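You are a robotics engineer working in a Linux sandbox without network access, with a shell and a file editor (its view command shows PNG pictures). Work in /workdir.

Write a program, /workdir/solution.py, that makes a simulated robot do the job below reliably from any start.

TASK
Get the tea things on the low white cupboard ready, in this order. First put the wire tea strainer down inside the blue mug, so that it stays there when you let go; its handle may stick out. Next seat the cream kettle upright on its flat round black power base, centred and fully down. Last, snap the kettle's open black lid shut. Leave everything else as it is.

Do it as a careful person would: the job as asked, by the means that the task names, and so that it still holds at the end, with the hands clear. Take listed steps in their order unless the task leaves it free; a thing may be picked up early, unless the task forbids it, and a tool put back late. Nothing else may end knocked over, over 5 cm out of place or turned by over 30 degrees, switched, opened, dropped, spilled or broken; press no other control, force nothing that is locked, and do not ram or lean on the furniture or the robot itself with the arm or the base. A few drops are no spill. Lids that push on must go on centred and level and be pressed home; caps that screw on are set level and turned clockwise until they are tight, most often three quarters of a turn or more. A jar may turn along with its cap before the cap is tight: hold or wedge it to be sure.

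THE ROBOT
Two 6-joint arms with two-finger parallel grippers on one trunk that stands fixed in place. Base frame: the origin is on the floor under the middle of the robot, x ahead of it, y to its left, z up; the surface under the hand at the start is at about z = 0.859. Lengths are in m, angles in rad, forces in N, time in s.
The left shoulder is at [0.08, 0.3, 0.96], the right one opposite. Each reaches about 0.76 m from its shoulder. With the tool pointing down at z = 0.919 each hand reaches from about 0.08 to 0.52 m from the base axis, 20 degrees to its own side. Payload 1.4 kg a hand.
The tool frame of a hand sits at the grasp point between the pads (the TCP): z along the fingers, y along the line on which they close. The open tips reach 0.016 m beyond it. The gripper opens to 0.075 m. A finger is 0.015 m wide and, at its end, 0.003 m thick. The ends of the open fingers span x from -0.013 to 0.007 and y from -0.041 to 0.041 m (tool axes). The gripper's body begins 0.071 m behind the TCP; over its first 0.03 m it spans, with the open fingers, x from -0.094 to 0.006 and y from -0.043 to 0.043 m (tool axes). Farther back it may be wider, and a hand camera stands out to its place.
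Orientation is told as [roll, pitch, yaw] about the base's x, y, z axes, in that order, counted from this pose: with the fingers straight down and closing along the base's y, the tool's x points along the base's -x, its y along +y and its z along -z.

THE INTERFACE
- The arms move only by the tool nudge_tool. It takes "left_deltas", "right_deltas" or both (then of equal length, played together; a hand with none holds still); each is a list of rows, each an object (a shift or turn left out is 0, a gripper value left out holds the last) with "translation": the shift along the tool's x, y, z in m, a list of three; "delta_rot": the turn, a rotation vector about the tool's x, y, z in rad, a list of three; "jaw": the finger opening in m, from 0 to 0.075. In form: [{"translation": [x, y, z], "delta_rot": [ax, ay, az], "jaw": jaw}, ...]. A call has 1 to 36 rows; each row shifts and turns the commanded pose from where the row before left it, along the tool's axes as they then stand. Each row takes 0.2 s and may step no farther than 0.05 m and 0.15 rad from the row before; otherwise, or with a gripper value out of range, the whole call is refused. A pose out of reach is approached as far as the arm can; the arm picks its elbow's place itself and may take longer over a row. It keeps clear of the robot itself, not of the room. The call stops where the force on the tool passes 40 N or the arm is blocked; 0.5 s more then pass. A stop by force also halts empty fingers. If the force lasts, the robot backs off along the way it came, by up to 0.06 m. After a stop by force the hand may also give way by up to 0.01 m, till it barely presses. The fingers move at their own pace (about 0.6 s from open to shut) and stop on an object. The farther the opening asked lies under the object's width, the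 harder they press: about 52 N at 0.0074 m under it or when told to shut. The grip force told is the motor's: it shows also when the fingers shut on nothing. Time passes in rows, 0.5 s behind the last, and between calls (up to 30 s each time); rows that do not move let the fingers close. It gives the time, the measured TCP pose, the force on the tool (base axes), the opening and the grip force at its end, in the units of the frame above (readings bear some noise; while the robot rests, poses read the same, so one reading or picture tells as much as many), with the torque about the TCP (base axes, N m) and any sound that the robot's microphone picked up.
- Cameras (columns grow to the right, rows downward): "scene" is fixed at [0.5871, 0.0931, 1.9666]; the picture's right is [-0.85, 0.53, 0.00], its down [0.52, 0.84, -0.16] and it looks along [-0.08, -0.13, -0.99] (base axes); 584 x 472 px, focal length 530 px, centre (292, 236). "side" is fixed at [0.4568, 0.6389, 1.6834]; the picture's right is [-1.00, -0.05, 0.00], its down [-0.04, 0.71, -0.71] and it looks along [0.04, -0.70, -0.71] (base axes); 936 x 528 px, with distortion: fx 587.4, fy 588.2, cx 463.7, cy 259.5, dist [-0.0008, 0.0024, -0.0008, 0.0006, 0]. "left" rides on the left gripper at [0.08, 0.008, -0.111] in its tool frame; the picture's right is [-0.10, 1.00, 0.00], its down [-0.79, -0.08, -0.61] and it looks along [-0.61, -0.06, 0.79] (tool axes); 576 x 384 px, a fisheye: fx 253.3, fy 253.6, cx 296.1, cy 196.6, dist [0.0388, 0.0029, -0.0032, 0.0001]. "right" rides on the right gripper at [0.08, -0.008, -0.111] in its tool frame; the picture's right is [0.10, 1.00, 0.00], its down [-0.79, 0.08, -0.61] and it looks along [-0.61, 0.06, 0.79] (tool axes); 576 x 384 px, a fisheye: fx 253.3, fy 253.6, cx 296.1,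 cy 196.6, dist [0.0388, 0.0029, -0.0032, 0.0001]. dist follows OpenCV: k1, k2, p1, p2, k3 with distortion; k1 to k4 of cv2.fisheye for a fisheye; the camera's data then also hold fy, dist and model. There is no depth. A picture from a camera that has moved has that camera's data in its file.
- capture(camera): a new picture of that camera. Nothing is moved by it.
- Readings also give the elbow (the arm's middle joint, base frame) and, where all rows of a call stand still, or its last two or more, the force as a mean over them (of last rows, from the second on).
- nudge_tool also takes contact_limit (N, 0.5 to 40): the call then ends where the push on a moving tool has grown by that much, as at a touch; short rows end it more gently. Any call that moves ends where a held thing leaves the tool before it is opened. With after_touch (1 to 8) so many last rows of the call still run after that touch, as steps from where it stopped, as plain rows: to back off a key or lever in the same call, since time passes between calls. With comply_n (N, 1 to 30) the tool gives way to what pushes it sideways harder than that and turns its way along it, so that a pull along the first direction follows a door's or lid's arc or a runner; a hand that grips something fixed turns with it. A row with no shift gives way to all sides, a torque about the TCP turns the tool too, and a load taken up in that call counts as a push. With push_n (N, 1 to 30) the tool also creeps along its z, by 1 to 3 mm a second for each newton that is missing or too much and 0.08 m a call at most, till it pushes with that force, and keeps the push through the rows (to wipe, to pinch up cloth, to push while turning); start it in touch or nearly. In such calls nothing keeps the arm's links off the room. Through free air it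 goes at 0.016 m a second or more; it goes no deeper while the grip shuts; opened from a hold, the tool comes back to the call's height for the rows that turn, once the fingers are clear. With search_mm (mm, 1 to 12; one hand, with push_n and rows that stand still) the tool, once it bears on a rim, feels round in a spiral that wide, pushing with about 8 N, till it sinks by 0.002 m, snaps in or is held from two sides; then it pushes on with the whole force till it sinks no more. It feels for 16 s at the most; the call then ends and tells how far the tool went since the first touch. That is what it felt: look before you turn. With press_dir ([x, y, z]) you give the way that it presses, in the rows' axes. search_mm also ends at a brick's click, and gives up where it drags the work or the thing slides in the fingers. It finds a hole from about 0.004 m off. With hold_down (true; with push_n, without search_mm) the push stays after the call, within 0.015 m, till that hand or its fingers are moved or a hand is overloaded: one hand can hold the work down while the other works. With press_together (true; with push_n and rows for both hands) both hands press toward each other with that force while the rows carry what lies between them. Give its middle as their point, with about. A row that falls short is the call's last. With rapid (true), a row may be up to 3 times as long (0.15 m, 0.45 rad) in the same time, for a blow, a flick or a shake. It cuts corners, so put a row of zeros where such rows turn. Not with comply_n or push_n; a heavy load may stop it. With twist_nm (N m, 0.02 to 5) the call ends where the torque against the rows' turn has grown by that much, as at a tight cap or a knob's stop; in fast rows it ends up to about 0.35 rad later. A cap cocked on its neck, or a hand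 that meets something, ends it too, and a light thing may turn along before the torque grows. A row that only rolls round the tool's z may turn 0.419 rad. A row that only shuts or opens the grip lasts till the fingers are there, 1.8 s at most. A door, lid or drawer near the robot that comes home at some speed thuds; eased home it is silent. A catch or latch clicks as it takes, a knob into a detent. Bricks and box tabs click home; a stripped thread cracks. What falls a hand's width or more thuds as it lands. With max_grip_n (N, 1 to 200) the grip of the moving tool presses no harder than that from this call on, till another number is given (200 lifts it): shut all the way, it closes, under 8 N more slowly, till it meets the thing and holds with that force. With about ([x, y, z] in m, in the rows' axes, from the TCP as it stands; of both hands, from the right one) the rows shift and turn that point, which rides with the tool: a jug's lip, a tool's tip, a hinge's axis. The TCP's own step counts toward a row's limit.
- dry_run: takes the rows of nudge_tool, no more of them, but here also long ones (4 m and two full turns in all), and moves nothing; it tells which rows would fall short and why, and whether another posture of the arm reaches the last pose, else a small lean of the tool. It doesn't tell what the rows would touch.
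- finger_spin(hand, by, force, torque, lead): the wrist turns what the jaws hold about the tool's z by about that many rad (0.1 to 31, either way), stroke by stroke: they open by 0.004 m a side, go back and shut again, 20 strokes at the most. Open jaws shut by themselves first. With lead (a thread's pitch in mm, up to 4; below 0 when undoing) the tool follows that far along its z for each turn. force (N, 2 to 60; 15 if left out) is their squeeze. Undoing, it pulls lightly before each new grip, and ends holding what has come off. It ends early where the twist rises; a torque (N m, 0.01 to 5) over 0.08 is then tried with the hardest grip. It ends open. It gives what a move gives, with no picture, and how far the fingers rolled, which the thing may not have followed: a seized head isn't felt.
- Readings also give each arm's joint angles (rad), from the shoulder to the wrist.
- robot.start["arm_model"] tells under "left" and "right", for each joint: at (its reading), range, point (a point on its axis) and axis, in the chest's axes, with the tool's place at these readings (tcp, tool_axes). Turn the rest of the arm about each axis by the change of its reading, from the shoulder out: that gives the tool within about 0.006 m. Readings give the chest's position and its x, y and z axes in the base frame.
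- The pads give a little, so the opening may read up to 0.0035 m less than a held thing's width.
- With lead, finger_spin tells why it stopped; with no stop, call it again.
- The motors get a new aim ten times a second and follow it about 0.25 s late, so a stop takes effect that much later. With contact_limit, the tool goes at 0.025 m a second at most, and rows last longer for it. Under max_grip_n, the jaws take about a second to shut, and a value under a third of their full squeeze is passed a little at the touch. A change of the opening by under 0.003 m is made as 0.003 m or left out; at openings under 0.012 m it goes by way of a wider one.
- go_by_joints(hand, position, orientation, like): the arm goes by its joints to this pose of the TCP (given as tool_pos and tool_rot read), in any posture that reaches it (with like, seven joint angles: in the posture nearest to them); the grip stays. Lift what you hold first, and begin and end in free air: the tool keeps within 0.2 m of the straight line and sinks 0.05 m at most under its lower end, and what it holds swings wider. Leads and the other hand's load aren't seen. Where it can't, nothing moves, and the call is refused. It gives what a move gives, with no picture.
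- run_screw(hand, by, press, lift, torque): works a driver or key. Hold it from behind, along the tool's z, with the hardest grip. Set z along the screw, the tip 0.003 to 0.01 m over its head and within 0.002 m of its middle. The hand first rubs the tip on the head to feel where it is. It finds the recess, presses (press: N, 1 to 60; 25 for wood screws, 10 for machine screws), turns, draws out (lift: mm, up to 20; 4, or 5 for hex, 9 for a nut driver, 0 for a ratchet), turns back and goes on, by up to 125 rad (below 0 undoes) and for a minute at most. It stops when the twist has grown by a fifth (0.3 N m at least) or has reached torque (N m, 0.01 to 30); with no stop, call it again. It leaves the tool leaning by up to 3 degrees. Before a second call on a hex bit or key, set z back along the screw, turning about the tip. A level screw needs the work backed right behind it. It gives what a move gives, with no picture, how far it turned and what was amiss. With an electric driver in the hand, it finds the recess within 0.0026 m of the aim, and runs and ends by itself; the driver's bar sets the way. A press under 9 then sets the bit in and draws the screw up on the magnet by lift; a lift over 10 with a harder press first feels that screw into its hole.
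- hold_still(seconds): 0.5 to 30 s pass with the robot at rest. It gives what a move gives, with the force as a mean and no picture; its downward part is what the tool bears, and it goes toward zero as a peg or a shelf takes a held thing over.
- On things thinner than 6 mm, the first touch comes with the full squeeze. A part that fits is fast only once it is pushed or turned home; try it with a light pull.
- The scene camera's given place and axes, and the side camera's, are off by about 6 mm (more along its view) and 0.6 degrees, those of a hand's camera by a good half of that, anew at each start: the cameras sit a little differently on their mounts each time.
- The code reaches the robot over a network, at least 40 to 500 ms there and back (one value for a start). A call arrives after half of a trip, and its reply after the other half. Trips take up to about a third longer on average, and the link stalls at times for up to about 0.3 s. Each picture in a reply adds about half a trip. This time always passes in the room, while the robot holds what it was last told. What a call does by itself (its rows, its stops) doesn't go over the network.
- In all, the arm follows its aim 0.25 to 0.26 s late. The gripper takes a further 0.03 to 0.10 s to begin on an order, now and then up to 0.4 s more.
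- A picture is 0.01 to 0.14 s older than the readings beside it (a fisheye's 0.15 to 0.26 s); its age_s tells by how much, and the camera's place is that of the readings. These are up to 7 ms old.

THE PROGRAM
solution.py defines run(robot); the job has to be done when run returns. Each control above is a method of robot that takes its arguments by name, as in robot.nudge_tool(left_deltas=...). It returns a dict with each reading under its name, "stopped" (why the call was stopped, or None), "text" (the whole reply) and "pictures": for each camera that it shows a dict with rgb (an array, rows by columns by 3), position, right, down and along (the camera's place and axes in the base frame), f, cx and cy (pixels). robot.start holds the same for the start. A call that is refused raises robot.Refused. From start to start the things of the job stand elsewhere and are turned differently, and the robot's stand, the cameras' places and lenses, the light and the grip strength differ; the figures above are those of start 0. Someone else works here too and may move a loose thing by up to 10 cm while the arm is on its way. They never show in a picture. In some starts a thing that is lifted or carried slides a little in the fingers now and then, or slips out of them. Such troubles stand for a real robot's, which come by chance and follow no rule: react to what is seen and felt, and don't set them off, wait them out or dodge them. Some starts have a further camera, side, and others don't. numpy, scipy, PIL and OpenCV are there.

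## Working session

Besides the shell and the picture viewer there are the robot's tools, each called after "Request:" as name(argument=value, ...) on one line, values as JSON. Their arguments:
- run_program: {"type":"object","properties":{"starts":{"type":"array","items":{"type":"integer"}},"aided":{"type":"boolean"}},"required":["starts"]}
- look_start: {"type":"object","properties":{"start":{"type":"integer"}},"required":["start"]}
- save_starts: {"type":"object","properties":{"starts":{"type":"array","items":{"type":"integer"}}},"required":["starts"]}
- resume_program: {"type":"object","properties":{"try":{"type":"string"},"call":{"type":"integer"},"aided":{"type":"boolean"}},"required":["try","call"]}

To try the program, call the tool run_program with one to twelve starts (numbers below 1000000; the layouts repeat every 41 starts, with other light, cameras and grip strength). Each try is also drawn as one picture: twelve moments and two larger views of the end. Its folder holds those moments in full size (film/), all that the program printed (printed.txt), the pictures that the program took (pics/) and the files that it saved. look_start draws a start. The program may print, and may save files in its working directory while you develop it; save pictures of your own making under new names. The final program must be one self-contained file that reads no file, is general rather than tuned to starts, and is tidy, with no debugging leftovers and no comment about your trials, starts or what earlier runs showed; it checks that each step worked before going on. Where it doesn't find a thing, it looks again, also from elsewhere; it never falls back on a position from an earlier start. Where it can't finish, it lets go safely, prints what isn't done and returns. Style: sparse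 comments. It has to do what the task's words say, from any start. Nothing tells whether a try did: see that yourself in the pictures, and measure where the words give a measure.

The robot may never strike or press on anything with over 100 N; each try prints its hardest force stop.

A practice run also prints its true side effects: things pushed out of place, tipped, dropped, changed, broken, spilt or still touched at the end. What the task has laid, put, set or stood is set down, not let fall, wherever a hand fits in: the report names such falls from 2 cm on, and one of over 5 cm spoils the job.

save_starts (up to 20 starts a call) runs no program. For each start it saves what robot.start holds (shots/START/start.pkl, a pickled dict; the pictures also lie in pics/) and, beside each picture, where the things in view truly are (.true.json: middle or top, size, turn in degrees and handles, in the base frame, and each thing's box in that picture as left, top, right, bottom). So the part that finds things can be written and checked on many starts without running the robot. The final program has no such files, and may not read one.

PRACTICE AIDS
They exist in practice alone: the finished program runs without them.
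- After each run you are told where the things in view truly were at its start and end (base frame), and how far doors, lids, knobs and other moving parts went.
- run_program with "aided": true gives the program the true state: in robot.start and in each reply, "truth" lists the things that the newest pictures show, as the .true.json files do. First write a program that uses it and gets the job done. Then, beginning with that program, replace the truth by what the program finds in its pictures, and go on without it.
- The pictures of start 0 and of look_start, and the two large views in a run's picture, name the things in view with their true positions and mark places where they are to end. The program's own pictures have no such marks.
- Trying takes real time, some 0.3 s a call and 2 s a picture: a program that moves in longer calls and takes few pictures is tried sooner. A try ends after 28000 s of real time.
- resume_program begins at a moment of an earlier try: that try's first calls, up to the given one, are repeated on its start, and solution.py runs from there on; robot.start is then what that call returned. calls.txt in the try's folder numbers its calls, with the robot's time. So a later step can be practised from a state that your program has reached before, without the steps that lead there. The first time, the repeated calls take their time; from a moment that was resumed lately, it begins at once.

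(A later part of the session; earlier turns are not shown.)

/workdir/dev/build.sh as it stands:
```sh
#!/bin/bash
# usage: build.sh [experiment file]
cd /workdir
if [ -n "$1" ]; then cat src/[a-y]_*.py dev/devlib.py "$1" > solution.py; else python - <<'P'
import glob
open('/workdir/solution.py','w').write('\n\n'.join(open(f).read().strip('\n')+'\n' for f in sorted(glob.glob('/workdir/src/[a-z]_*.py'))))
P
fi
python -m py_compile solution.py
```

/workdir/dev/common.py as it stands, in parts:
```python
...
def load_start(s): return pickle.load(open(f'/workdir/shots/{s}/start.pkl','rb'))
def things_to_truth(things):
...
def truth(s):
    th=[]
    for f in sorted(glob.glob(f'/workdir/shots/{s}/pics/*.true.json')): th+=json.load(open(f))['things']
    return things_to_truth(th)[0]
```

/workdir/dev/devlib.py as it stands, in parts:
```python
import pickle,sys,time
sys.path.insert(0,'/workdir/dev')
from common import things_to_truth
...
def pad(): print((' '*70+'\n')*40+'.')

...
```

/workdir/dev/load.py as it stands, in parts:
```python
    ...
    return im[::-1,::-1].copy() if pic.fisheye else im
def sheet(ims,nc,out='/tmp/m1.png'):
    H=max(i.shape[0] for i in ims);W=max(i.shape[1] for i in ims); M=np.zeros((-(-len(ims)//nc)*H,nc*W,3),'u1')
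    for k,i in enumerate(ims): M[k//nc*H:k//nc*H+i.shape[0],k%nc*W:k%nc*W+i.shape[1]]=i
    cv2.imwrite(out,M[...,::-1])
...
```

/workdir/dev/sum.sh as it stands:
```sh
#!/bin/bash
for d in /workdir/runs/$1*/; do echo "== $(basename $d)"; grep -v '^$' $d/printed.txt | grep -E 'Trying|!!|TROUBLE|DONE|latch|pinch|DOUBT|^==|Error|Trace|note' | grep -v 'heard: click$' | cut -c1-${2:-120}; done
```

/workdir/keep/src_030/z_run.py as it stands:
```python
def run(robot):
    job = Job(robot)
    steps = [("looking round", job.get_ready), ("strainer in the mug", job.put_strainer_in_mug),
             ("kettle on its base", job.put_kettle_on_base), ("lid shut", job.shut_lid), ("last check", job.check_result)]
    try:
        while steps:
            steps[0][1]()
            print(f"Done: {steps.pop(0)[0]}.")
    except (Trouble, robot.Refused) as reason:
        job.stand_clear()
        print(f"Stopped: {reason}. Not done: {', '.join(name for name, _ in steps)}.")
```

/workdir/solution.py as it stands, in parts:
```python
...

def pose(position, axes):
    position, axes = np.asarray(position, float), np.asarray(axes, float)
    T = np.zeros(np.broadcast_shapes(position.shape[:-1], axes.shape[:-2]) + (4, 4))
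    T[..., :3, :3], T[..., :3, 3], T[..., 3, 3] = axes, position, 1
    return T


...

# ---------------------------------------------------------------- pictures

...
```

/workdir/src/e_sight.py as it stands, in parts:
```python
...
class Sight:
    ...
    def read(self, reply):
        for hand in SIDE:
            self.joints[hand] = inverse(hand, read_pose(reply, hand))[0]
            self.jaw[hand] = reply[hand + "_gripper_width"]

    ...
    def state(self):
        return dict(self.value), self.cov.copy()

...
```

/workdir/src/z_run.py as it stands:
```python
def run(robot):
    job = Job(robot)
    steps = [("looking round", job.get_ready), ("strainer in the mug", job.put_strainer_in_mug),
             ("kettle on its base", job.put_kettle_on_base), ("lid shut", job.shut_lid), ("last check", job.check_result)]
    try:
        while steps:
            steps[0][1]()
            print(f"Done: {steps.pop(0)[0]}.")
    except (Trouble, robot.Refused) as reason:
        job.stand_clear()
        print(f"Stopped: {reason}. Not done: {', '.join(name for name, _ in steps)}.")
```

Request:
run_program(starts=[3,7])

```text
start 3: the program ran to its end; ended at 233 s after 152 calls; force stops 0; side effects: none; picture: runs/030_start3/film.png
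truly, at the start (base frame, m): tea strainer middle [0.422, -0.2, 0.884], turned -85.0 degrees; mug top [0.603, -0.118, 0.867], turned -180.0 degrees; kettle middle [0.501, 0.049, 0.958], turned 164.0 degrees; kettle base top [0.641, 0.319, 0.877], turned -73.0 degrees; kettle lid middle [0.48, 0.054, 1.116], turned to 81.9 degrees (shut 0.0, open 82.0); blender speed dial middle [0.477, -0.29, 0.945], turned to 0.0 degrees (shut 0.0, open 120.0); kettle switch middle [0.504, 0.148, 0.882], turned to -0.0 degrees (shut 0.0, open 14.0); right cupboard door middle [0.367, -0.244, 0.67], turned to 0.0 degrees (shut 0.0, open 108.0); left cupboard door middle [0.367, 0.204, 0.67], turned to 0.0 degrees (shut 0.0, open 108.0); kettle base middle [0.641, 0.319, 0.871], turned -73.0 degrees; blender middle [0.57, -0.29, 0.935], turned -90.0 degrees; blender jug middle [0.57, -0.315, 1.113], turned -90.0 degrees; mug middle [0.585, -0.118, 0.907], turned -180.0 degrees; kettle base cord middle [0.794, 0.212, 0.896]; blender lid middle [0.57, -0.29, 1.222], turned -90.0 degrees
truly, at the end (base frame, m): tea strainer middle [0.621, -0.113, 0.952], turned -161.0 degrees; mug top [0.605, -0.118, 0.867], turned -177.0 degrees; kettle middle [0.61, 0.321, 0.974], turned -179.0 degrees; kettle base top [0.641, 0.319, 0.877], turned -73.0 degrees; kettle lid middle [0.638, 0.321, 1.075], turned to -0.0 degrees (shut 0.0, open 82.0); blender speed dial middle [0.477, -0.29, 0.945], turned to 0.0 degrees (shut 0.0, open 120.0); blender jug middle [0.57, -0.315, 1.113], turned -90.0 degrees; blender lid middle [0.57, -0.29, 1.222], turned -90.0 degrees; kettle switch middle [0.583, 0.417, 0.898], turned to 0.0 degrees (shut 0.0, open 14.0); blender middle [0.57, -0.29, 0.935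], turned -90.0 degrees; kettle base middle [0.641, 0.319, 0.871], turned -73.0 degrees
truly, parts that move: kettle lid turns from 0 (shut) to 82 (open) degrees: 81.9 at the start, -0 to 82 on the way, -0 at the end; blender speed dial turns from 0 (shut) to 120 (open) degrees: 0 at the start, 0 to 0 on the way, 0 at the end; kettle switch turns from 0 (shut) to 14 (open) degrees: -0 at the start, -0 to -0 on the way, 0 at the end; right cupboard door turns from 0 (shut) to 108 (open) degrees: 0 at the start, 0 to 0 on the way, 0 at the end; left cupboard door turns from 0 (shut) to 108 (open) degrees: 0 at the start, 0 to 0 on the way, 0 at the end
Done: looking round.
Done: strainer in the mug.
Done: kettle on its base.
Done: lid shut.
Done: last check.

start 7: the program ran to its end; ended at 216 s after 140 calls; force stops 0; side effects: none; picture: runs/030_start7/film.png
truly, at the start (base frame, m): tea strainer middle [0.44, -0.13, 0.884], turned -90.0 degrees; mug top [0.593, -0.114, 0.867], turned 155.0 degrees; kettle middle [0.519, 0.07, 0.958], turned -180.0 degrees; kettle base top [0.702, 0.293, 0.877], turned 133.0 degrees; kettle lid middle [0.497, 0.069, 1.116], turned to 81.9 degrees (shut 0.0, open 82.0); kettle switch middle [0.495, 0.167, 0.882], turned to -0.0 degrees (shut 0.0, open 14.0); blender speed dial middle [0.477, -0.29, 0.945], turned to 0.0 degrees (shut 0.0, open 120.0); right cupboard door middle [0.367, -0.244, 0.67], turned to 0.0 degrees (shut 0.0, open 108.0); left cupboard door middle [0.367, 0.204, 0.67], turned to 0.0 degrees (shut 0.0, open 108.0); blender middle [0.57, -0.29, 0.935], turned -90.0 degrees; blender drive middle [0.57, -0.29, 1.006], turned to 0.0 degrees (shut 0.0, open 180.0); kettle base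 middle [0.702, 0.293, 0.871], turned 133.0 degrees; blender jug middle [0.57, -0.315, 1.113], turned -90.0 degrees; mug middle [0.577, -0.106, 0.907], turned 155.0 degrees; kettle base cord middle [0.712, 0.156, 0.902]; blender lid middle [0.57, -0.29, 1.222], turned -90.0 degrees
truly, at the end (base frame, m): tea strainer middle [0.615, -0.104, 0.952], turned -154.0 degrees; mug top [0.599, -0.112, 0.867], turned 159.0 degrees; kettle middle [0.669, 0.293, 0.974], turned 179.0 degrees; kettle base top [0.702, 0.293, 0.877], turned 133.0 degrees; kettle lid middle [0.697, 0.292, 1.075], turned to -0.0 degrees (shut 0.0, open 82.0); blender speed dial middle [0.477, -0.29, 0.945], turned to 0.0 degrees (shut 0.0, open 120.0); blender jug middle [0.57, -0.315, 1.113], turned -90.0 degrees; blender lid middle [0.57, -0.29, 1.222], turned -90.0 degrees; blender drive middle [0.57, -0.29, 1.006], turned to 0.0 degrees (shut 0.0, open 180.0); blender middle [0.57, -0.29, 0.935], turned -90.0 degrees; kettle switch middle [0.646, 0.39, 0.898], turned to 0.0 degrees (shut 0.0, open 14.0)
truly, parts that move: kettle lid turns from 0 (shut) to 82 (open) degrees: 81.9 at the start, -0 to 81.9 on the way, -0 at the end; kettle switch turns from 0 (shut) to 14 (open) degrees: -0 at the start, -0 to -0 on the way, 0 at the end; blender speed dial turns from 0 (shut) to 120 (open) degrees: 0 at the start, 0 to 0 on the way, 0 at the end; right cupboard door turns from 0 (shut) to 108 (open) degrees: 0 at the start, 0 to 0 on the way, 0 at the end; left cupboard door turns from 0 (shut) to 108 (open) degrees: 0 at the start, 0 to 0 on the way, 0 at the end; blender drive turns from 0 (shut) to 180 (open) degrees: 0 at the start, 0 to 0 on the way, 0 at the end
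Done: looking round.
Done: strainer in the mug.
Done: kettle on its base.
Done: lid shut.
Done: last check.
```

```bash
cd /workdir && mkdir -p keep && cp solution.py keep/solution_030.py && cp -r src keep/src_030 && ls shots/5 shots/5/pics && cat shots/5/pics/*scene.true.json | python -c "
import json,sys
for t in json.load(sys.stdin)['things']: print(t)" | cut -c1-420
python - <<'E'
import cv2,glob,numpy as np,sys
sys.path.insert(0,'/workdir/dev')
from common import *
ims=[]
for s in (5,23,32,38,24,30,12,15,18):
    st=load_start(s); p=st['pictures']['scene']; tr=truth(s)
    P=np.r_[tr['base'][:2],0.87]-np.array(p['position']); u=p['cx']+p['f']*(P@np.array(p['right']))/(P@np.array(p['along'])); v=p['cy']+p['f']*(P@np.array(p['down']))/(P@np.array(p['along']))
    M=np.float32([[2.4,0,280-2.4*u],[0,2.4,250-2.4*v]])
    im=cv2.warpAffine((255*(p['rgb']/255.)**0.6).astype('u1'),M,(560,500),flags=cv2.INTER_CUBIC); cv2.putText(im,f"{s} {tr['base'].round(2)} side={'side' in st['pictures']}",(5,20),0,0.6,(255,255,0),2); ims.append(im)
cv2.imwrite('/tmp/m1.png',np.vstack([np.hstack(ims[i:i+3]) for i in (0,3,6)])[...,::-1])
E
```

```text
shots/5:
pics
start.pkl

shots/5/pics:
000_left.json
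000_left.png
000_left.true.json
000_right.json
000_right.png
000_right.true.json
000_scene.json
000_scene.png
000_scene.true.json
000_side.json
000_side.png
000_side.true.json
{'name': 'tea strainer', 'centre': [0.506, -0.146, 0.884], 'size': [0.184, 0.065, 0.047], 'yaw': 0.0, 'tilt': 0, 'foot_top_z': [0.86, 0.907], 'handles': [[0.466, -0.146, 0.874]], 'box': [259, 337, 371, 381]}
{'name': 'mug', 'top': [0.684, -0.056, 0.867], 'size': [0.051, 0.051], 'yaw': -83.0}
{'name': 'kettle', 'centre': [0.519, 0.07, 0.958], 'size': [0.219, 0.156, 0.196], 'yaw': -180.0, 'tilt': 0, 'foot_top_z': [0.86, 1.056], 'handles': [[0.425, 0.07, 0.973]], 'box': [265, 174, 412, 277]}
{'name': 'kettle base', 'top': [0.717, 0.209, 0.877], 'size': [0.02, 0.02], 'yaw': 82.0}
{'name': 'kettle lid', 'centre': [0.497, 0.069, 1.116], 'handles': [[0.476, 0.07, 1.136]], 'moves': 'turns', 'axis': [0.0, -1.0, 0.0], 'pivot': [0.488, 0.07, 1.059], 'now': 81.9, 'shut_open': [0.0, 82.0], 'box': [303, 160, 334, 248]}
{'name': 'kettle switch', 'centre': [0.495, 0.167, 0.882], 'handles': [[0.492, 0.171, 0.886]], 'moves': 'turns', 'axis': [-0.87, -0.5, 0.0], 'pivot': [0.514, 0.133, 0.882], 'now': -0.0, 'shut_open': [0.0, 14.0], 'box': [306, 164, 320, 184]}
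{'name': 'blender speed dial', 'centre': [0.477, -0.29, 0.945], 'handles': [[0.478, -0.29, 0.945]], 'moves': 'turns', 'axis': [1.0, 0.0, -0.06], 'pivot': [0.489, -0.29, 0.944], 'now': 0.0, 'shut_open': [0.0, 120.0], 'box': [281, 441, 300, 465]}
{'name': 'right cupboard door', 'centre': [0.367, -0.244, 0.67], 'handles': [[0.32, -0.066, 0.73]], 'moves': 'turns', 'axis': [0.0, 0.0, 1.0], 'pivot': [0.358, -0.469, 0.67], 'now': 0.0, 'shut_open': [0.0, 108.0], 'box': [208, 279, 243, 417]}
{'name': 'left cupboard door', 'centre': [0.367, 0.204, 0.67], 'handles': [[0.32, 0.027, 0.73]], 'moves': 'turns', 'axis': [0.0, 0.0, -1.0], 'pivot': [0.358, 0.429, 0.67], 'now': 0.0, 'shut_open': [0.0, 108.0], 'box': [211, 49, 258, 280]}
{'name': 'blender', 'centre': [0.57, -0.29, 0.935], 'size': [0.17, 0.17, 0.15], 'yaw': -90.0, 'tilt': 0, 'foot_top_z': [0.86, 1.01], 'box': [297, 395, 404, 472]}
{'name': 'blender drive', 'centre': [0.57, -0.29, 1.006], 'moves': 'turns', 'axis': [0.0, 0.0, 1.0], 'pivot': [0.57, -0.29, 1.011], 'now': 0.0, 'shut_open': [0.0, 180.0]}
{'name': 'kettle base', 'centre': [0.717, 0.209, 0.871], 'size': [0.179, 0.179, 0.023], 'yaw': 82.0, 'tilt': 0, 'foot_top_z': [0.86, 0.883], 'box': [391, 107, 497, 210]}
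{'name': 'blender jug', 'centre': [0.57, -0.315, 1.113], 'size': [0.19, 0.136, 0.205], 'yaw': -90.0, 'tilt': 0, 'foot_top_z': [1.01, 1.215], 'handles': [[0.57, -0.398, 1.137]], 'box': [315, 428, 392, 472]}
{'name': 'kettle base cord', 'centre': [0.749, 0.198, 0.909], 'corners': [[0.813, 0.148, 0.923], [0.666, 0.254, 0.892], [0.63, 0.222, 0.868], [0.817, 0.11, 0.99]], 'top_z': 0.99, 'box': [401, 126, 521, 206]}
{'name': 'blender lid', 'centre': [0.57, -0.29, 1.222], 'size': [0.148, 0.144, 0.039], 'yaw': -90.0, 'tilt': 0, 'foot_top_z': [1.203, 1.242], 'handles': [[0.57, -0.29, 1.236]], 'box': [319, 438, 431, 472]}
{'name': 'mug', 'centre': [0.686, -0.074, 0.907], 'size': [0.116, 0.078, 0.095], 'yaw': -83.0, 'tilt': 0, 'foot_top_z': [0.86, 0.955], 'handles': [[0.692, -0.127, 0.915]], 'box': [398, 283, 456, 355]}
```

View /tmp/m1.png

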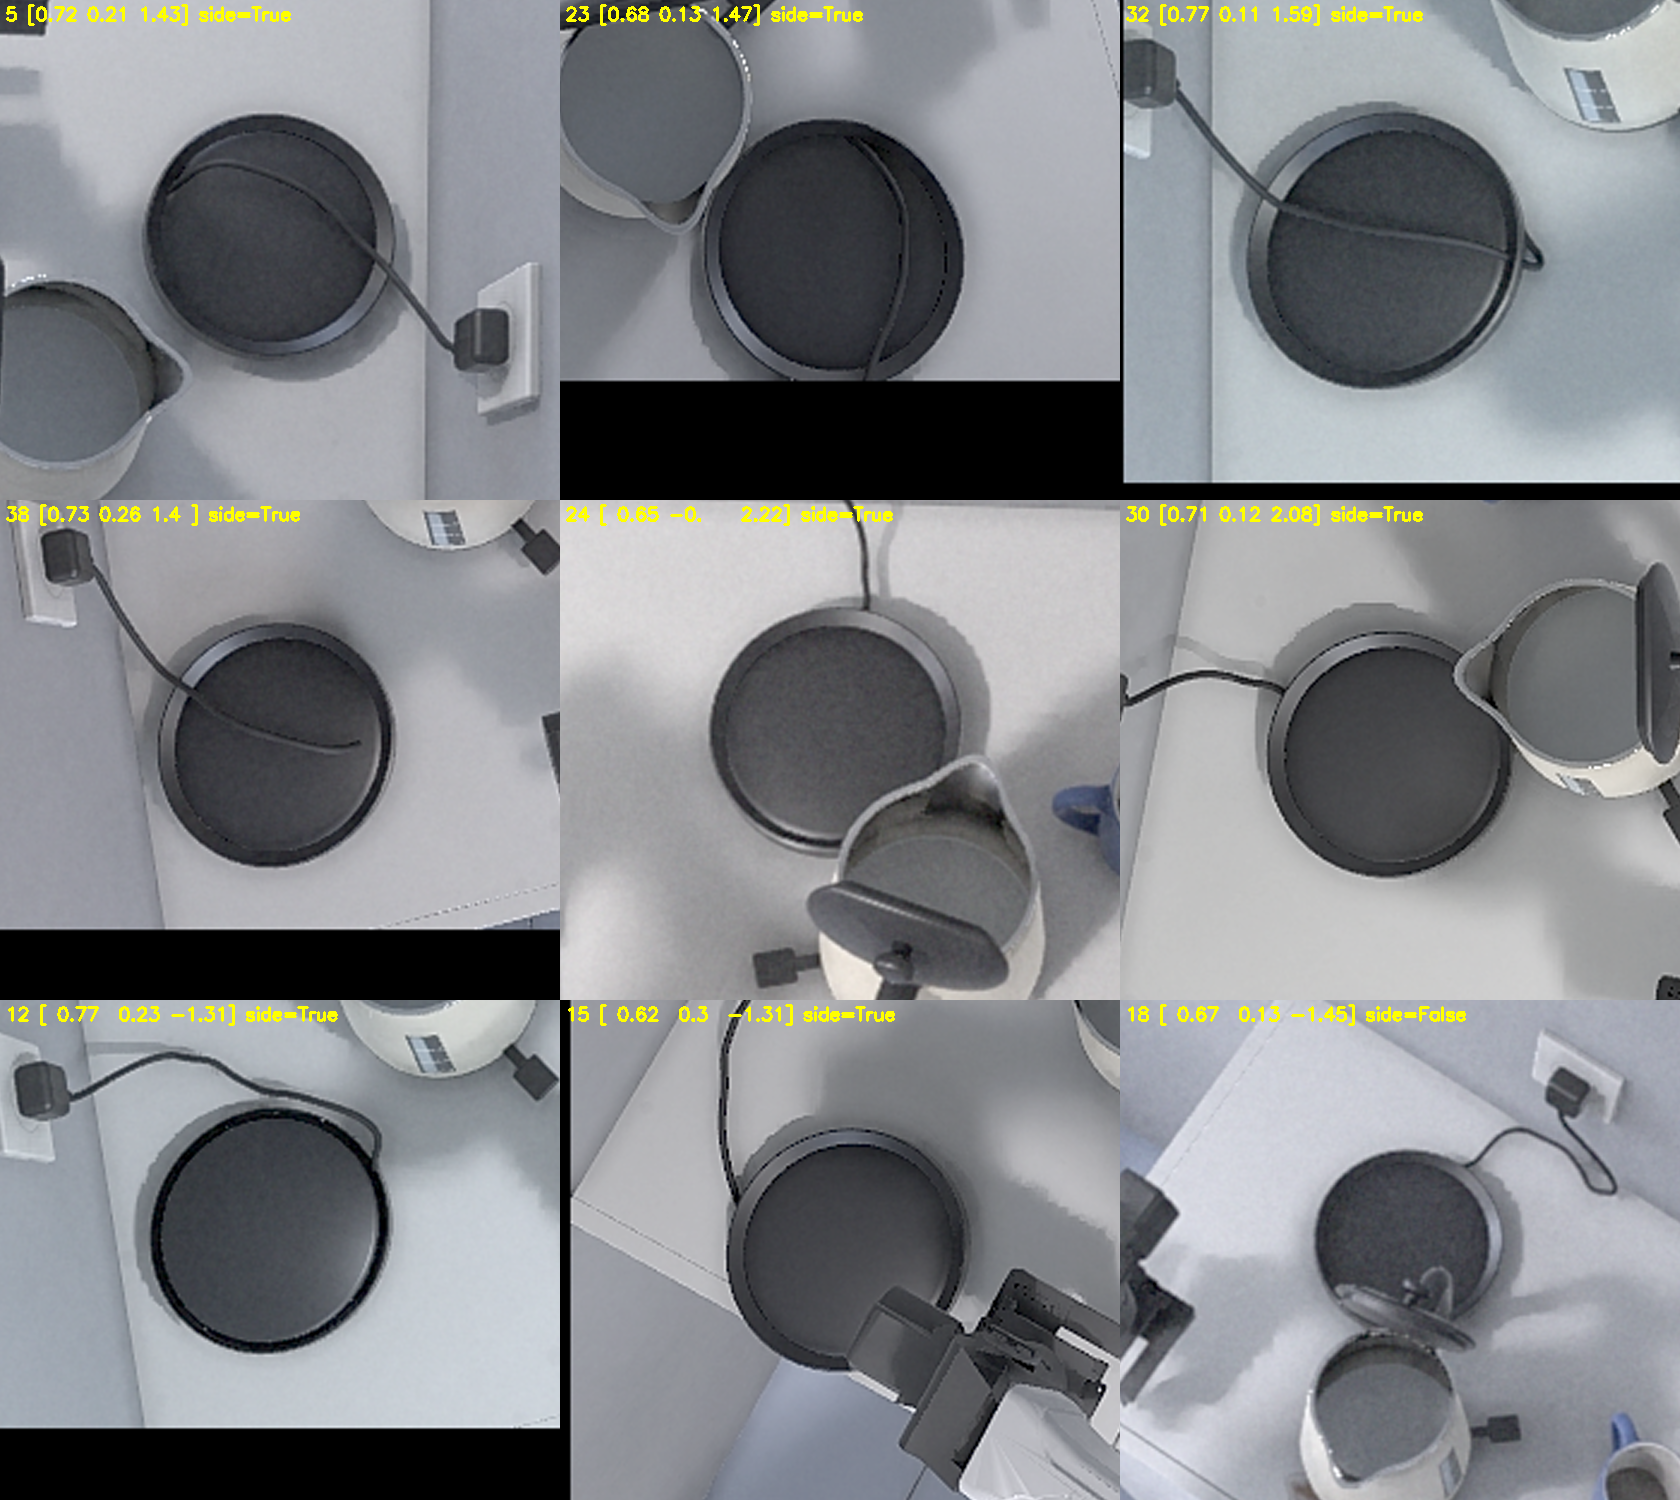

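```bash
cd /workdir && python - <<'E'
import cv2,glob,numpy as np,sys,json
sys.path.insert(0,'/workdir/dev')
from common import *
ims=[]
for s in (5,23,32,38,24,30,15,18,12):
    st=load_start(s); tr=truth(s); th=[]
    for f in sorted(glob.glob(f'/workdir/shots/{s}/pics/*.true.json')): th+=json.load(open(f))['things']
    T=things_to_truth(th)[1]; c=T.get('kettle base cord',{}); b=np.r_[tr['base'][:2],0.86]
    print(s,'base',tr['base'].round(3),'tilt',T['kettle base']['tilt'],T['kettle base']['foot_top_z'],'kettle',tr['kettle'].round(2),'mug',tr['mug'].round(2),'bl',tr['blender'][:2]); print('    ',(np.array(c.get('corners',[b]))-b).round(3).tolist())
    if 'side' not in st['pictures'] or s in (15,18,12): continue
    p=st['pictures']['side']
    P=b+[0,0,0.03]-np.array(p['position']); u=p['cx']+p['f']*(P@np.array(p['right']))/(P@np.array(p['along'])); v=p['cy']+p['f']*(P@np.array(p['down']))/(P@np.array(p['along']))
    k=3.0;M=np.float32([[k,0,280-k*u],[0,k,230-k*v]])
    im=cv2.warpAffine((255*(p['rgb']/255.)**0.6).astype('u1'),M,(560,420),flags=cv2.INTER_CUBIC); cv2.putText(im,f"{s}",(5,20),0,0.6,(255,255,0),2); ims.append(im)
cv2.imwrite('/tmp/m1.png',np.vstack([np.hstack(ims[i:i+3]) for i in (0,3)])[...,::-1])
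E
```

```text
5 base [0.717 0.209 1.431] tilt 0 [0.86, 0.883] kettle [ 0.55  0.07 -3.14] mug [ 0.68 -0.06 -1.45] bl [ 0.57 -0.29]
     [[0.096, -0.061, 0.063], [-0.051, 0.045, 0.032], [-0.087, 0.013, 0.008], [0.1, -0.099, 0.13]]
23 base [0.675 0.131 1.466] tilt 0 [0.86, 0.883] kettle [ 0.55  0.02 -3.14] mug [ 0.56 -0.17  3.02] bl [ 0.57 -0.34]
     [[0.141, -0.065, 0.109], [-0.054, 0.043, 0.025], [-0.086, 0.011, 0.008], [0.142, -0.071, 0.13]]
32 base [0.767 0.109 1.588] tilt 0 [0.86, 0.884] kettle [ 0.6  -0.03 -3.14] mug [ 0.62 -0.2   0.03] bl [ 0.62 -0.39]
     [[0.099, -0.084, 0.082], [-0.1, 0.023, 0.006], [-0.099, 0.016, 0.003], [0.1, -0.099, 0.13]]
38 base [0.727 0.262 1.396] tilt 0 [0.86, 0.883] kettle [ 0.55  0.07 -3.14] mug [ 0.69 -0.09 -3.02] bl [ 0.57 -0.29]
     [[0.09, -0.136, 0.09], [-0.08, 0.02, 0.008], [-0.085, 0.015, 0.008], [0.09, -0.152, 0.13]]
24 base [ 0.653 -0.005  2.217] tilt 3 [0.858, 0.894] kettle [ 0.5  -0.08  2.83] mug [ 0.59 -0.23  1.5 ] bl [ 0.57 -0.39]
     [[0.0, 0.0, 0.0]]
30 base [0.707 0.12  2.077] tilt 3 [0.858, 0.894] kettle [ 0.56  0.05 -2.98] mug [ 0.64 -0.14  1.22] bl [ 0.62 -0.29]
     [[0.151, -0.031, 0.056], [0.16, -0.008, 0.123], [-0.076, -0.043, 0.014], [-0.076, -0.043, 0.014]]
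15 base [ 0.624  0.295 -1.309] tilt 0 [0.86, 0.883] kettle [ 0.49  0.02 -0.07] mug [ 0.59 -0.18 -2.81] bl [ 0.57 -0.34]
     [[0.193, -0.235, 0.13], [0.085, 0.023, 0.008], [0.085, 0.023, 0.008], [0.193, -0.235, 0.13]]
18 base [ 0.672  0.129 -1.449] tilt 0 [0.86, 0.883] kettle [0.5  0.04 0.19] mug [ 0.58 -0.18  0.84] bl [ 0.57 -0.34]
     [[0.0, 0.0, 0.0]]
12 base [ 0.767  0.226 -1.309] tilt 180 [0.86, 0.883] kettle [ 0.6   0.07 -3.14] mug [ 0.64 -0.12 -2.9 ] bl [ 0.62 -0.29]
     [[0.1, -0.116, 0.13], [-0.085, -0.022, 0.015], [-0.094, -0.05, 0.033], [0.063, -0.145, 0.037]]
```

View /tmp/m1.png

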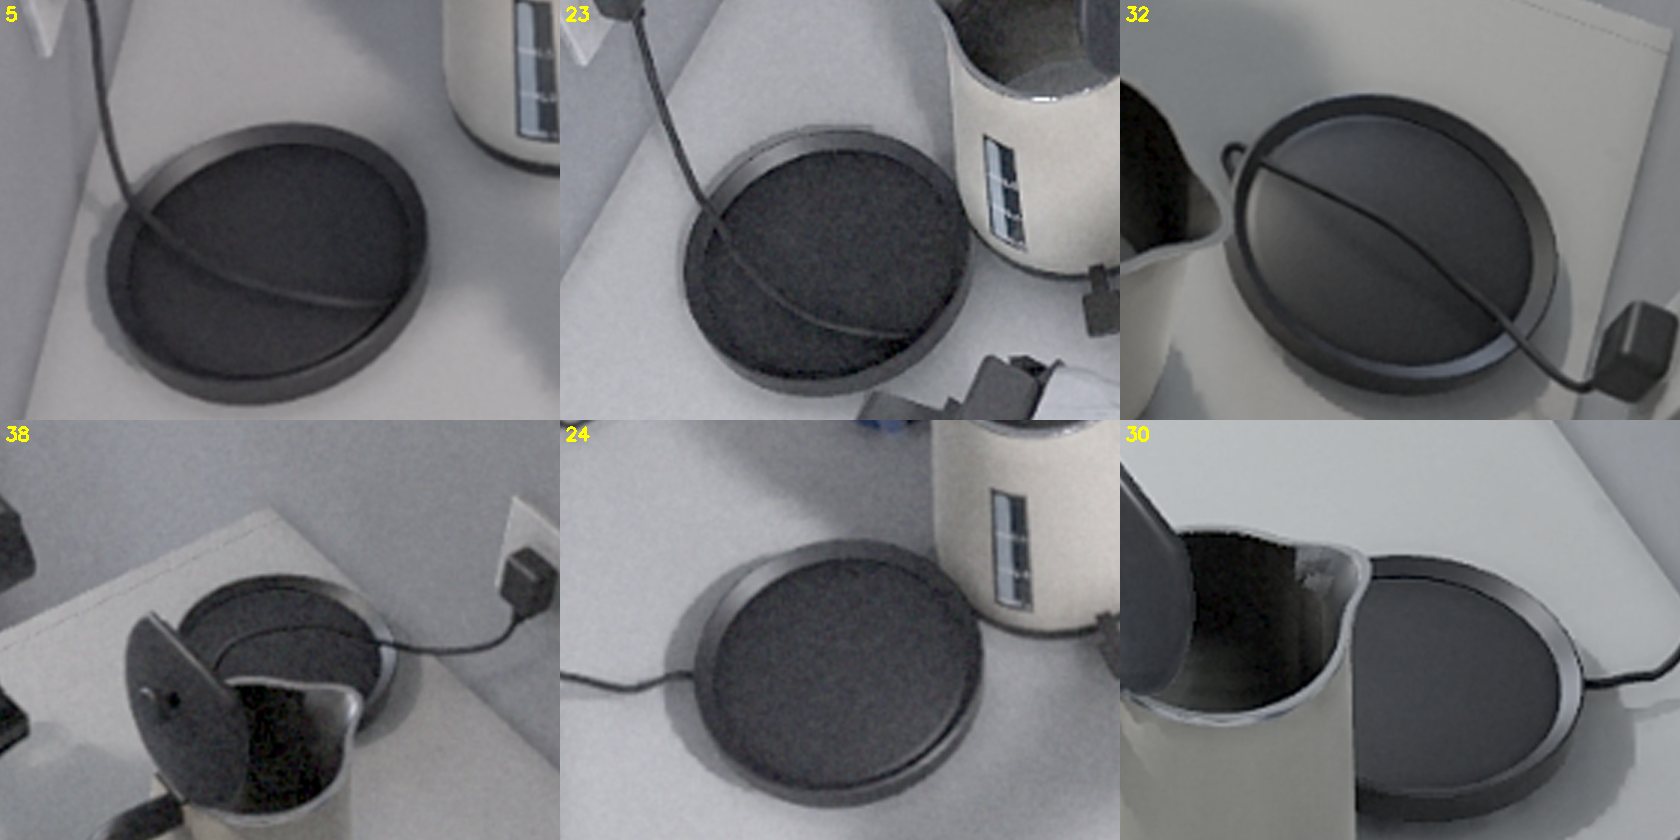

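```bash
cd /workdir && python - <<'E'
s=open('src/z_run.py').read()
open('dev/exp11.py','w').write('''
for _n in ('put_strainer_in_mug','put_kettle_on_base','shut_lid'):
    def _wrap(f,n):
        def g(B):
            f(B); S=B.sight; pickle.dump((S.state(),B.aim,B.way,B.fitted,S.joints),open(f'state_{n[:5]}.pkl','wb')); print('==',n,f"t{B.reply['t']:.0f}")
        return g
    setattr(Job,_n,_wrap(getattr(Job,_n),_n))
_run=run
def run(robot):
    try: _run(robot)
    finally: pad()
''')
E
sed -i 's#cat src/\[a-y\]_\*.py dev/devlib.py#cat src/[a-z]_*.py dev/devlib.py#' dev/build.sh && sed -i "s/Trying|/Trying|Stopped|While|/" dev/sum.sh && dev/build.sh dev/exp11.py && cat dev/build.sh | head -4
```

```text
#!/bin/bash
# usage: build.sh [experiment file]
cd /workdir
if [ -n "$1" ]; then cat src/[a-z]_*.py dev/devlib.py "$1" > solution.py; else python - <<'P'
```

Request:
run_program(starts=[2,8,11,13,14,16,17,19,20,10])

```text
start 2: the program ran to its end; ended at 184 s after 132 calls; force stops 0; side effects: none; picture: runs/031_start2/film.png
truly, at the start (base frame, m): tea strainer middle [0.454, -0.141, 0.884], turned 173.0 degrees; mug top [0.622, -0.15, 0.867], turned 2.0 degrees; kettle middle [0.519, 0.02, 0.958], turned -180.0 degrees; kettle base top [0.716, 0.159, 0.877], turned -14.0 degrees; kettle lid middle [0.497, 0.019, 1.116], turned to 81.9 degrees (shut 0.0, open 82.0); blender speed dial middle [0.477, -0.34, 0.945], turned to 0.0 degrees (shut 0.0, open 120.0); kettle switch middle [0.495, 0.117, 0.882], turned to -0.0 degrees (shut 0.0, open 14.0); right cupboard door middle [0.367, -0.294, 0.67], turned to 0.0 degrees (shut 0.0, open 108.0); left cupboard door middle [0.367, 0.154, 0.67], turned to 0.0 degrees (shut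 0.0, open 108.0); blender middle [0.57, -0.34, 0.935], turned -90.0 degrees; blender jug middle [0.57, -0.365, 1.113], turned -90.0 degrees; kettle base middle [0.716, 0.159, 0.871], turned -14.0 degrees; mug middle [0.64, -0.149, 0.907], turned 2.0 degrees; blender lid middle [0.57, -0.34, 1.222], turned -90.0 degrees; kettle base cord middle [0.812, 0.154, 0.897]
truly, at the end (base frame, m): tea strainer middle [0.639, -0.144, 0.952], turned -160.0 degrees; mug top [0.624, -0.149, 0.867], turned 2.0 degrees; kettle middle [0.687, 0.163, 0.974], turned 169.0 degrees; kettle base top [0.716, 0.159, 0.877], turned -14.0 degrees; kettle lid middle [0.715, 0.157, 1.075], turned to -0.0 degrees (shut 0.0, open 82.0); blender speed dial middle [0.477, -0.34, 0.945], turned to 0.0 degrees (shut 0.0, open 120.0); blender jug middle [0.57, -0.365, 1.113], turned -90.0 degrees; blender lid middle [0.57, -0.34, 1.222], turned -90.0 degrees; blender middle [0.57, -0.34, 0.935], turned -90.0 degrees
truly, parts that move: kettle lid turns from 0 (shut) to 82 (open) degrees: 81.9 at the start, -0 to 81.9 on the way, -0 at the end; blender speed dial turns from 0 (shut) to 120 (open) degrees: 0 at the start, 0 to 0 on the way, 0 at the end; kettle switch turns from 0 (shut) to 14 (open) degrees: -0 at the start, -0 to -0 on the way, 0 at the end; right cupboard door turns from 0 (shut) to 108 (open) degrees: 0 at the start, 0 to 0 on the way, 0 at the end; left cupboard door turns from 0 (shut) to 108 (open) degrees: 0 at the start, 0 to 0 on the way, 0 at the end
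            
                                                                      
                                                                      
                                                                      
                                                                      
                                                                      
                                                                      
                                                                      
                                                                      
                                                                      
                                                                      
                                                                      
                                                                      
                                                                      
                                                                      
                                                                      
                                                                      
                                                                      
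                                                                      
                                                                      
                                                                      
                                                                      
                                                                      
                                                                      
                                                                      
                                                                      
                                                                      
                                                                      
                                                                      
                                                                      
                                                                      
                                                                      
                                                                      
                                                                      
                                                                      
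                                                                      
.

start 8: the program ran to its end; ended at 203 s after 140 calls; force stops 0; side effects: none; picture: runs/031_start8/film.png
truly, at the start (base frame, m): tea strainer middle [0.44, -0.23, 0.884], turned -90.0 degrees; mug top [0.645, -0.188, 0.867], turned 172.0 degrees; kettle middle [0.519, -0.03, 0.958], turned -180.0 degrees; kettle base top [0.609, 0.233, 0.877], turned -138.0 degrees; kettle lid middle [0.497, -0.031, 1.116], turned to 81.9 degrees (shut 0.0, open 82.0); blender speed dial middle [0.477, -0.39, 0.945], turned to 0.0 degrees (shut 0.0, open 120.0); kettle base middle [0.609, 0.233, 0.871], turned -138.0 degrees; right cupboard door middle [0.367, -0.344, 0.67], turned to 0.0 degrees (shut 0.0, open 108.0); kettle switch middle [0.495, 0.067, 0.882], turned to -0.0 degrees (shut 0.0, open 14.0); blender middle [0.57, -0.39, 0.935], turned -90.0 degrees; left cupboard door middle [0.367, 0.104, 0.67], turned to 0.0 degrees (shut 0.0, open 108.0); blender jug middle [0.57, -0.415, 1.113], turned -90.0 degrees; mug middle [0.627, -0.186, 0.907], turned 172.0 degrees; kettle base cord middle [0.752, 0.057, 0.889]; blender lid middle [0.57, -0.39, 1.222], turned -90.0 degrees
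truly, at the end (base frame, m): tea strainer middle [0.662, -0.181, 0.949], turned -154.0 degrees; mug top [0.645, -0.189, 0.867], turned 171.0 degrees; kettle middle [0.575, 0.235, 0.974], turned 173.0 degrees; kettle base top [0.609, 0.233, 0.877], turned -138.0 degrees; kettle lid middle [0.603, 0.231, 1.075], turned to -0.0 degrees (shut 0.0, open 82.0); blender speed dial middle [0.477, -0.39, 0.945], turned to 0.0 degrees (shut 0.0, open 120.0); blender jug middle [0.57, -0.415, 1.113], turned -90.0 degrees; blender lid middle [0.57, -0.39, 1.222], turned -90.0 degrees; blender middle [0.57, -0.39, 0.935], turned -90.0 degrees; kettle switch middle [0.562, 0.334, 0.898], turned to 0.0 degrees (shut 0.0, open 14.0); kettle base middle [0.609, 0.233, 0.871], turned -138.0 degrees
truly, parts that move: kettle lid turns from 0 (shut) to 82 (open) degrees: 81.9 at the start, -0 to 81.9 on the way, -0 at the end; blender speed dial turns from 0 (shut) to 120 (open) degrees: 0 at the start, 0 to 0 on the way, 0 at the end; right cupboard door turns from 0 (shut) to 108 (open) degrees: 0 at the start, 0 to 0 on the way, 0 at the end; kettle switch turns from 0 (shut) to 14 (open) degrees: -0 at the start, -0 to -0 on the way, 0 at the end; left cupboard door turns from 0 (shut) to 108 (open) degrees: 0 at the start, 0 to 0 on the way, 0 at the end
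            
                                                                      
                                                                      
                                                                      
                                                                      
                                                                      
                                                                      
                                                                      
                                                                      
                                                                      
                                                                      
                                                                      
                                                                      
                                                                      
                                                                      
                                                                      
                                                                      
                                                                      
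                                                                      
                                                                      
                                                                      
                                                                      
                                                                      
                                                                      
                                                                      
                                                                      
                                                                      
                                                                      
                                                                      
                                                                      
                                                                      
                                                                      
                                                                      
                                                                      
                                                                      
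                                                                      
.

start 11: the program ran to its end; ended at 260 s after 162 calls; force stops 0; side effects: none; picture: runs/031_start11/film.png
truly, at the start (base frame, m): tea strainer middle [0.44, -0.18, 0.884], turned -90.0 degrees; mug top [0.611, -0.189, 0.867], turned 98.0 degrees; kettle middle [0.516, 0.019, 0.958], turned -180.0 degrees; kettle base top [0.692, 0.142, 0.877], turned 108.0 degrees; kettle lid middle [0.494, 0.018, 1.116], turned to 82.0 degrees (shut 0.0, open 82.0); blender speed dial middle [0.477, -0.34, 0.945], turned to 0.0 degrees (shut 0.0, open 120.0); kettle switch middle [0.492, 0.115, 0.882], turned to 0.0 degrees (shut 0.0, open 14.0); right cupboard door middle [0.367, -0.294, 0.67], turned to 0.0 degrees (shut 0.0, open 108.0); left cupboard door middle [0.367, 0.154, 0.67], turned to 0.0 degrees (shut 0.0, open 108.0); blender middle [0.57, -0.34, 0.935], turned -90.0 degrees; mug middle [0.608, -0.171, 0.907], turned 98.0 degrees; kettle base middle [0.692, 0.142, 0.871], turned 108.0 degrees; blender jug middle [0.57, -0.365, 1.113], turned -90.0 degrees; kettle base cord middle [0.701, 0.053, 0.905]; blender lid middle [0.57, -0.34, 1.222], turned -90.0 degrees
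truly, at the end (base frame, m): tea strainer middle [0.625, -0.193, 0.953], turned 169.0 degrees; mug top [0.605, -0.189, 0.867], turned 92.0 degrees; kettle middle [0.658, 0.151, 0.974], turned 167.0 degrees; kettle base top [0.692, 0.142, 0.877], turned 108.0 degrees; kettle lid middle [0.685, 0.144, 1.075], turned to -0.0 degrees (shut 0.0, open 82.0); blender speed dial middle [0.477, -0.34, 0.945], turned to 0.0 degrees (shut 0.0, open 120.0); blender jug middle [0.57, -0.365, 1.113], turned -90.0 degrees; blender lid middle [0.57, -0.34, 1.222], turned -90.0 degrees; blender middle [0.57, -0.34, 0.935], turned -90.0 degrees; kettle switch middle [0.657, 0.25, 0.898], turned to 0.0 degrees (shut 0.0, open 14.0)
truly, parts that move: kettle lid turns from 0 (shut) to 82 (open) degrees: 82 at the start, -0 to 82 on the way, -0 at the end; blender speed dial turns from 0 (shut) to 120 (open) degrees: 0 at the start, 0 to 0 on the way, 0 at the end; kettle switch turns from 0 (shut) to 14 (open) degrees: 0 at the start, 0 to 0 on the way, 0 at the end; right cupboard door turns from 0 (shut) to 108 (open) degrees: 0 at the start, 0 to 0 on the way, 0 at the end; left cupboard door turns from 0 (shut) to 108 (open) degrees: 0 at the start, 0 to 0 on the way, 0 at the end
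            
                                                                      
                                                                      
                                                                      
                                                                      
                                                                      
                                                                      
                                                                      
                                                                      
                                                                      
                                                                      
                                                                      
                                                                      
                                                                      
                                                                      
                                                                      
                                                                      
                                                                      
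                                                                      
                                                                      
                                                                      
                                                                      
                                                                      
                                                                      
                                                                      
                                                                      
                                                                      
                                                                      
                                                                      
                                                                      
                                                                      
                                                                      
                                                                      
                                                                      
                                                                      
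                                                                      
.

start 13: the program ran to its end; ended at 267 s after 173 calls; force stops 0; side effects: none; picture: runs/031_start13/film.png
truly, at the start (base frame, m): tea strainer middle [0.469, -0.296, 0.884], turned -77.0 degrees; mug top [0.598, -0.23, 0.867], turned 94.0 degrees; kettle middle [0.568, -0.031, 0.958], turned 180.0 degrees; kettle base top [0.725, 0.082, 0.877], turned 161.0 degrees; kettle lid middle [0.546, -0.031, 1.116], turned to 82.0 degrees (shut 0.0, open 82.0); kettle switch middle [0.544, 0.066, 0.882], turned to 0.0 degrees (shut 0.0, open 14.0); blender speed dial middle [0.527, -0.39, 0.945], turned to 0.0 degrees (shut 0.0, open 120.0); left cupboard door middle [0.417, 0.104, 0.67], turned to 0.0 degrees (shut 0.0, open 108.0); right cupboard door middle [0.417, -0.344, 0.67], turned to 0.0 degrees (shut 0.0, open 108.0); blender middle [0.62, -0.39, 0.935], turned -90.0 degrees; blender drive middle [0.62, -0.39, 1.006], turned to 0.0 degrees (shut 0.0, open 180.0); kettle base middle [0.725, 0.082, 0.871], turned 161.0 degrees; blender jug middle [0.62, -0.415, 1.113], turned -90.0 degrees; mug middle [0.597, -0.212, 0.907], turned 94.0 degrees
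truly, at the end (base frame, m): tea strainer middle [0.616, -0.226, 0.952], turned -171.0 degrees; mug top [0.6, -0.229, 0.867], turned 96.0 degrees; kettle middle [0.699, 0.095, 0.974], turned 162.0 degrees; kettle base top [0.727, 0.083, 0.877], turned 162.0 degrees; kettle lid middle [0.725, 0.086, 1.075], turned to -0.0 degrees (shut 0.0, open 82.0); blender speed dial middle [0.527, -0.39, 0.945], turned to 0.0 degrees (shut 0.0, open 120.0); blender jug middle [0.62, -0.415, 1.113], turned -90.0 degrees; blender lid middle [0.62, -0.39, 1.222], turned -90.0 degrees; blender drive middle [0.62, -0.39, 1.006], turned to 0.0 degrees (shut 0.0, open 180.0); blender middle [0.62, -0.39, 0.935], turned -90.0 degrees; mug middle [0.598, -0.211, 0.907], turned 96.0 degrees
truly, parts that move: kettle lid turns from 0 (shut) to 82 (open) degrees: 82 at the start, 0 to 82 on the way, -0 at the end; kettle switch turns from 0 (shut) to 14 (open) degrees: 0 at the start, 0 to 0 on the way, 0 at the end; blender speed dial turns from 0 (shut) to 120 (open) degrees: 0 at the start, 0 to 0 on the way, 0 at the end; left cupboard door turns from 0 (shut) to 108 (open) degrees: 0 at the start, 0 to 0 on the way, 0 at the end; right cupboard door turns from 0 (shut) to 108 (open) degrees: 0 at the start, 0 to 0 on the way, 0 at the end; blender drive turns from 0 (shut) to 180 (open) degrees: 0 at the start, 0 to 0 on the way, 0 at the end
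            
                                                                      
                                                                      
                                                                      
                                                                      
                                                                      
                                                                      
                                                                      
                                                                      
                                                                      
                                                                      
                                                                      
                                                                      
                                                                      
                                                                      
                                                                      
                                                                      
                                                                      
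                                                                      
                                                                      
                                                                      
                                                                      
                                                                      
                                                                      
                                                                      
                                                                      
                                                                      
                                                                      
                                                                      
                                                                      
                                                                      
                                                                      
                                                                      
                                                                      
                                                                      
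                                                                      
.

start 14: the program ran to its end; ended at 206 s after 165 calls; force stops 0; side effects: none; picture: runs/031_start14/film.png
truly, at the start (base frame, m): tea strainer middle [0.44, -0.18, 0.884], turned -90.0 degrees; mug top [0.554, -0.15, 0.867], turned -105.0 degrees; kettle middle [0.517, 0.019, 0.958], turned 180.0 degrees; kettle base top [0.678, 0.134, 0.877], turned -55.0 degrees; kettle lid middle [0.495, 0.018, 1.116], turned to 82.0 degrees (shut 0.0, open 82.0); blender speed dial middle [0.477, -0.34, 0.945], turned to 0.0 degrees (shut 0.0, open 120.0); kettle switch middle [0.493, 0.115, 0.882], turned to 0.0 degrees (shut 0.0, open 14.0); right cupboard door middle [0.367, -0.294, 0.67], turned to 0.0 degrees (shut 0.0, open 108.0); left cupboard door middle [0.367, 0.154, 0.67], turned to 0.0 degrees (shut 0.0, open 108.0); blender middle [0.57, -0.34, 0.935], turned -90.0 degrees; mug middle [0.549, -0.167, 0.907], turned -105.0 degrees; blender drive middle [0.57, -0.34, 1.006], turned to 0.0 degrees (shut 0.0, open 180.0); kettle base middle [0.678, 0.134, 0.871], turned -55.0 degrees; blender jug middle [0.57, -0.365, 1.113], turned -90.0 degrees; blender lid middle [0.57, -0.34, 1.222], turned -90.0 degrees
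truly, at the end (base frame, m): tea strainer middle [0.576, -0.142, 0.956], turned -164.0 degrees; mug top [0.56, -0.146, 0.867], turned -107.0 degrees; kettle middle [0.646, 0.142, 0.974], turned 165.0 degrees; kettle base top [0.678, 0.134, 0.877], turned -55.0 degrees; kettle lid middle [0.673, 0.134, 1.075], turned to -0.0 degrees (shut 0.0, open 82.0); blender speed dial middle [0.477, -0.34, 0.945], turned to 0.0 degrees (shut 0.0, open 120.0); blender jug middle [0.57, -0.365, 1.113], turned -90.0 degrees; blender lid middle [0.57, -0.34, 1.222], turned -90.0 degrees; blender drive middle [0.57, -0.34, 1.006], turned to 0.0 degrees (shut 0.0, open 180.0); blender middle [0.57, -0.34, 0.935], turned -90.0 degrees; mug middle [0.555, -0.164, 0.907], turned -107.0 degrees; kettle switch middle [0.649, 0.241, 0.898], turned to 0.0 degrees (shut 0.0, open 14.0)
truly, parts that move: kettle lid turns from 0 (shut) to 82 (open) degrees: 82 at the start, -0 to 82 on the way, -0 at the end; blender speed dial turns from 0 (shut) to 120 (open) degrees: 0 at the start, 0 to 0 on the way, 0 at the end; kettle switch turns from 0 (shut) to 14 (open) degrees: 0 at the start, 0 to 0 on the way, 0 at the end; right cupboard door turns from 0 (shut) to 108 (open) degrees: 0 at the start, 0 to 0 on the way, 0 at the end; left cupboard door turns from 0 (shut) to 108 (open) degrees: 0 at the start, 0 to 0 on the way, 0 at the end; blender drive turns from 0 (shut) to 180 (open) degrees: 0 at the start, 0 to 0 on the way, 0 at the end
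            
                                                                      
                                                                      
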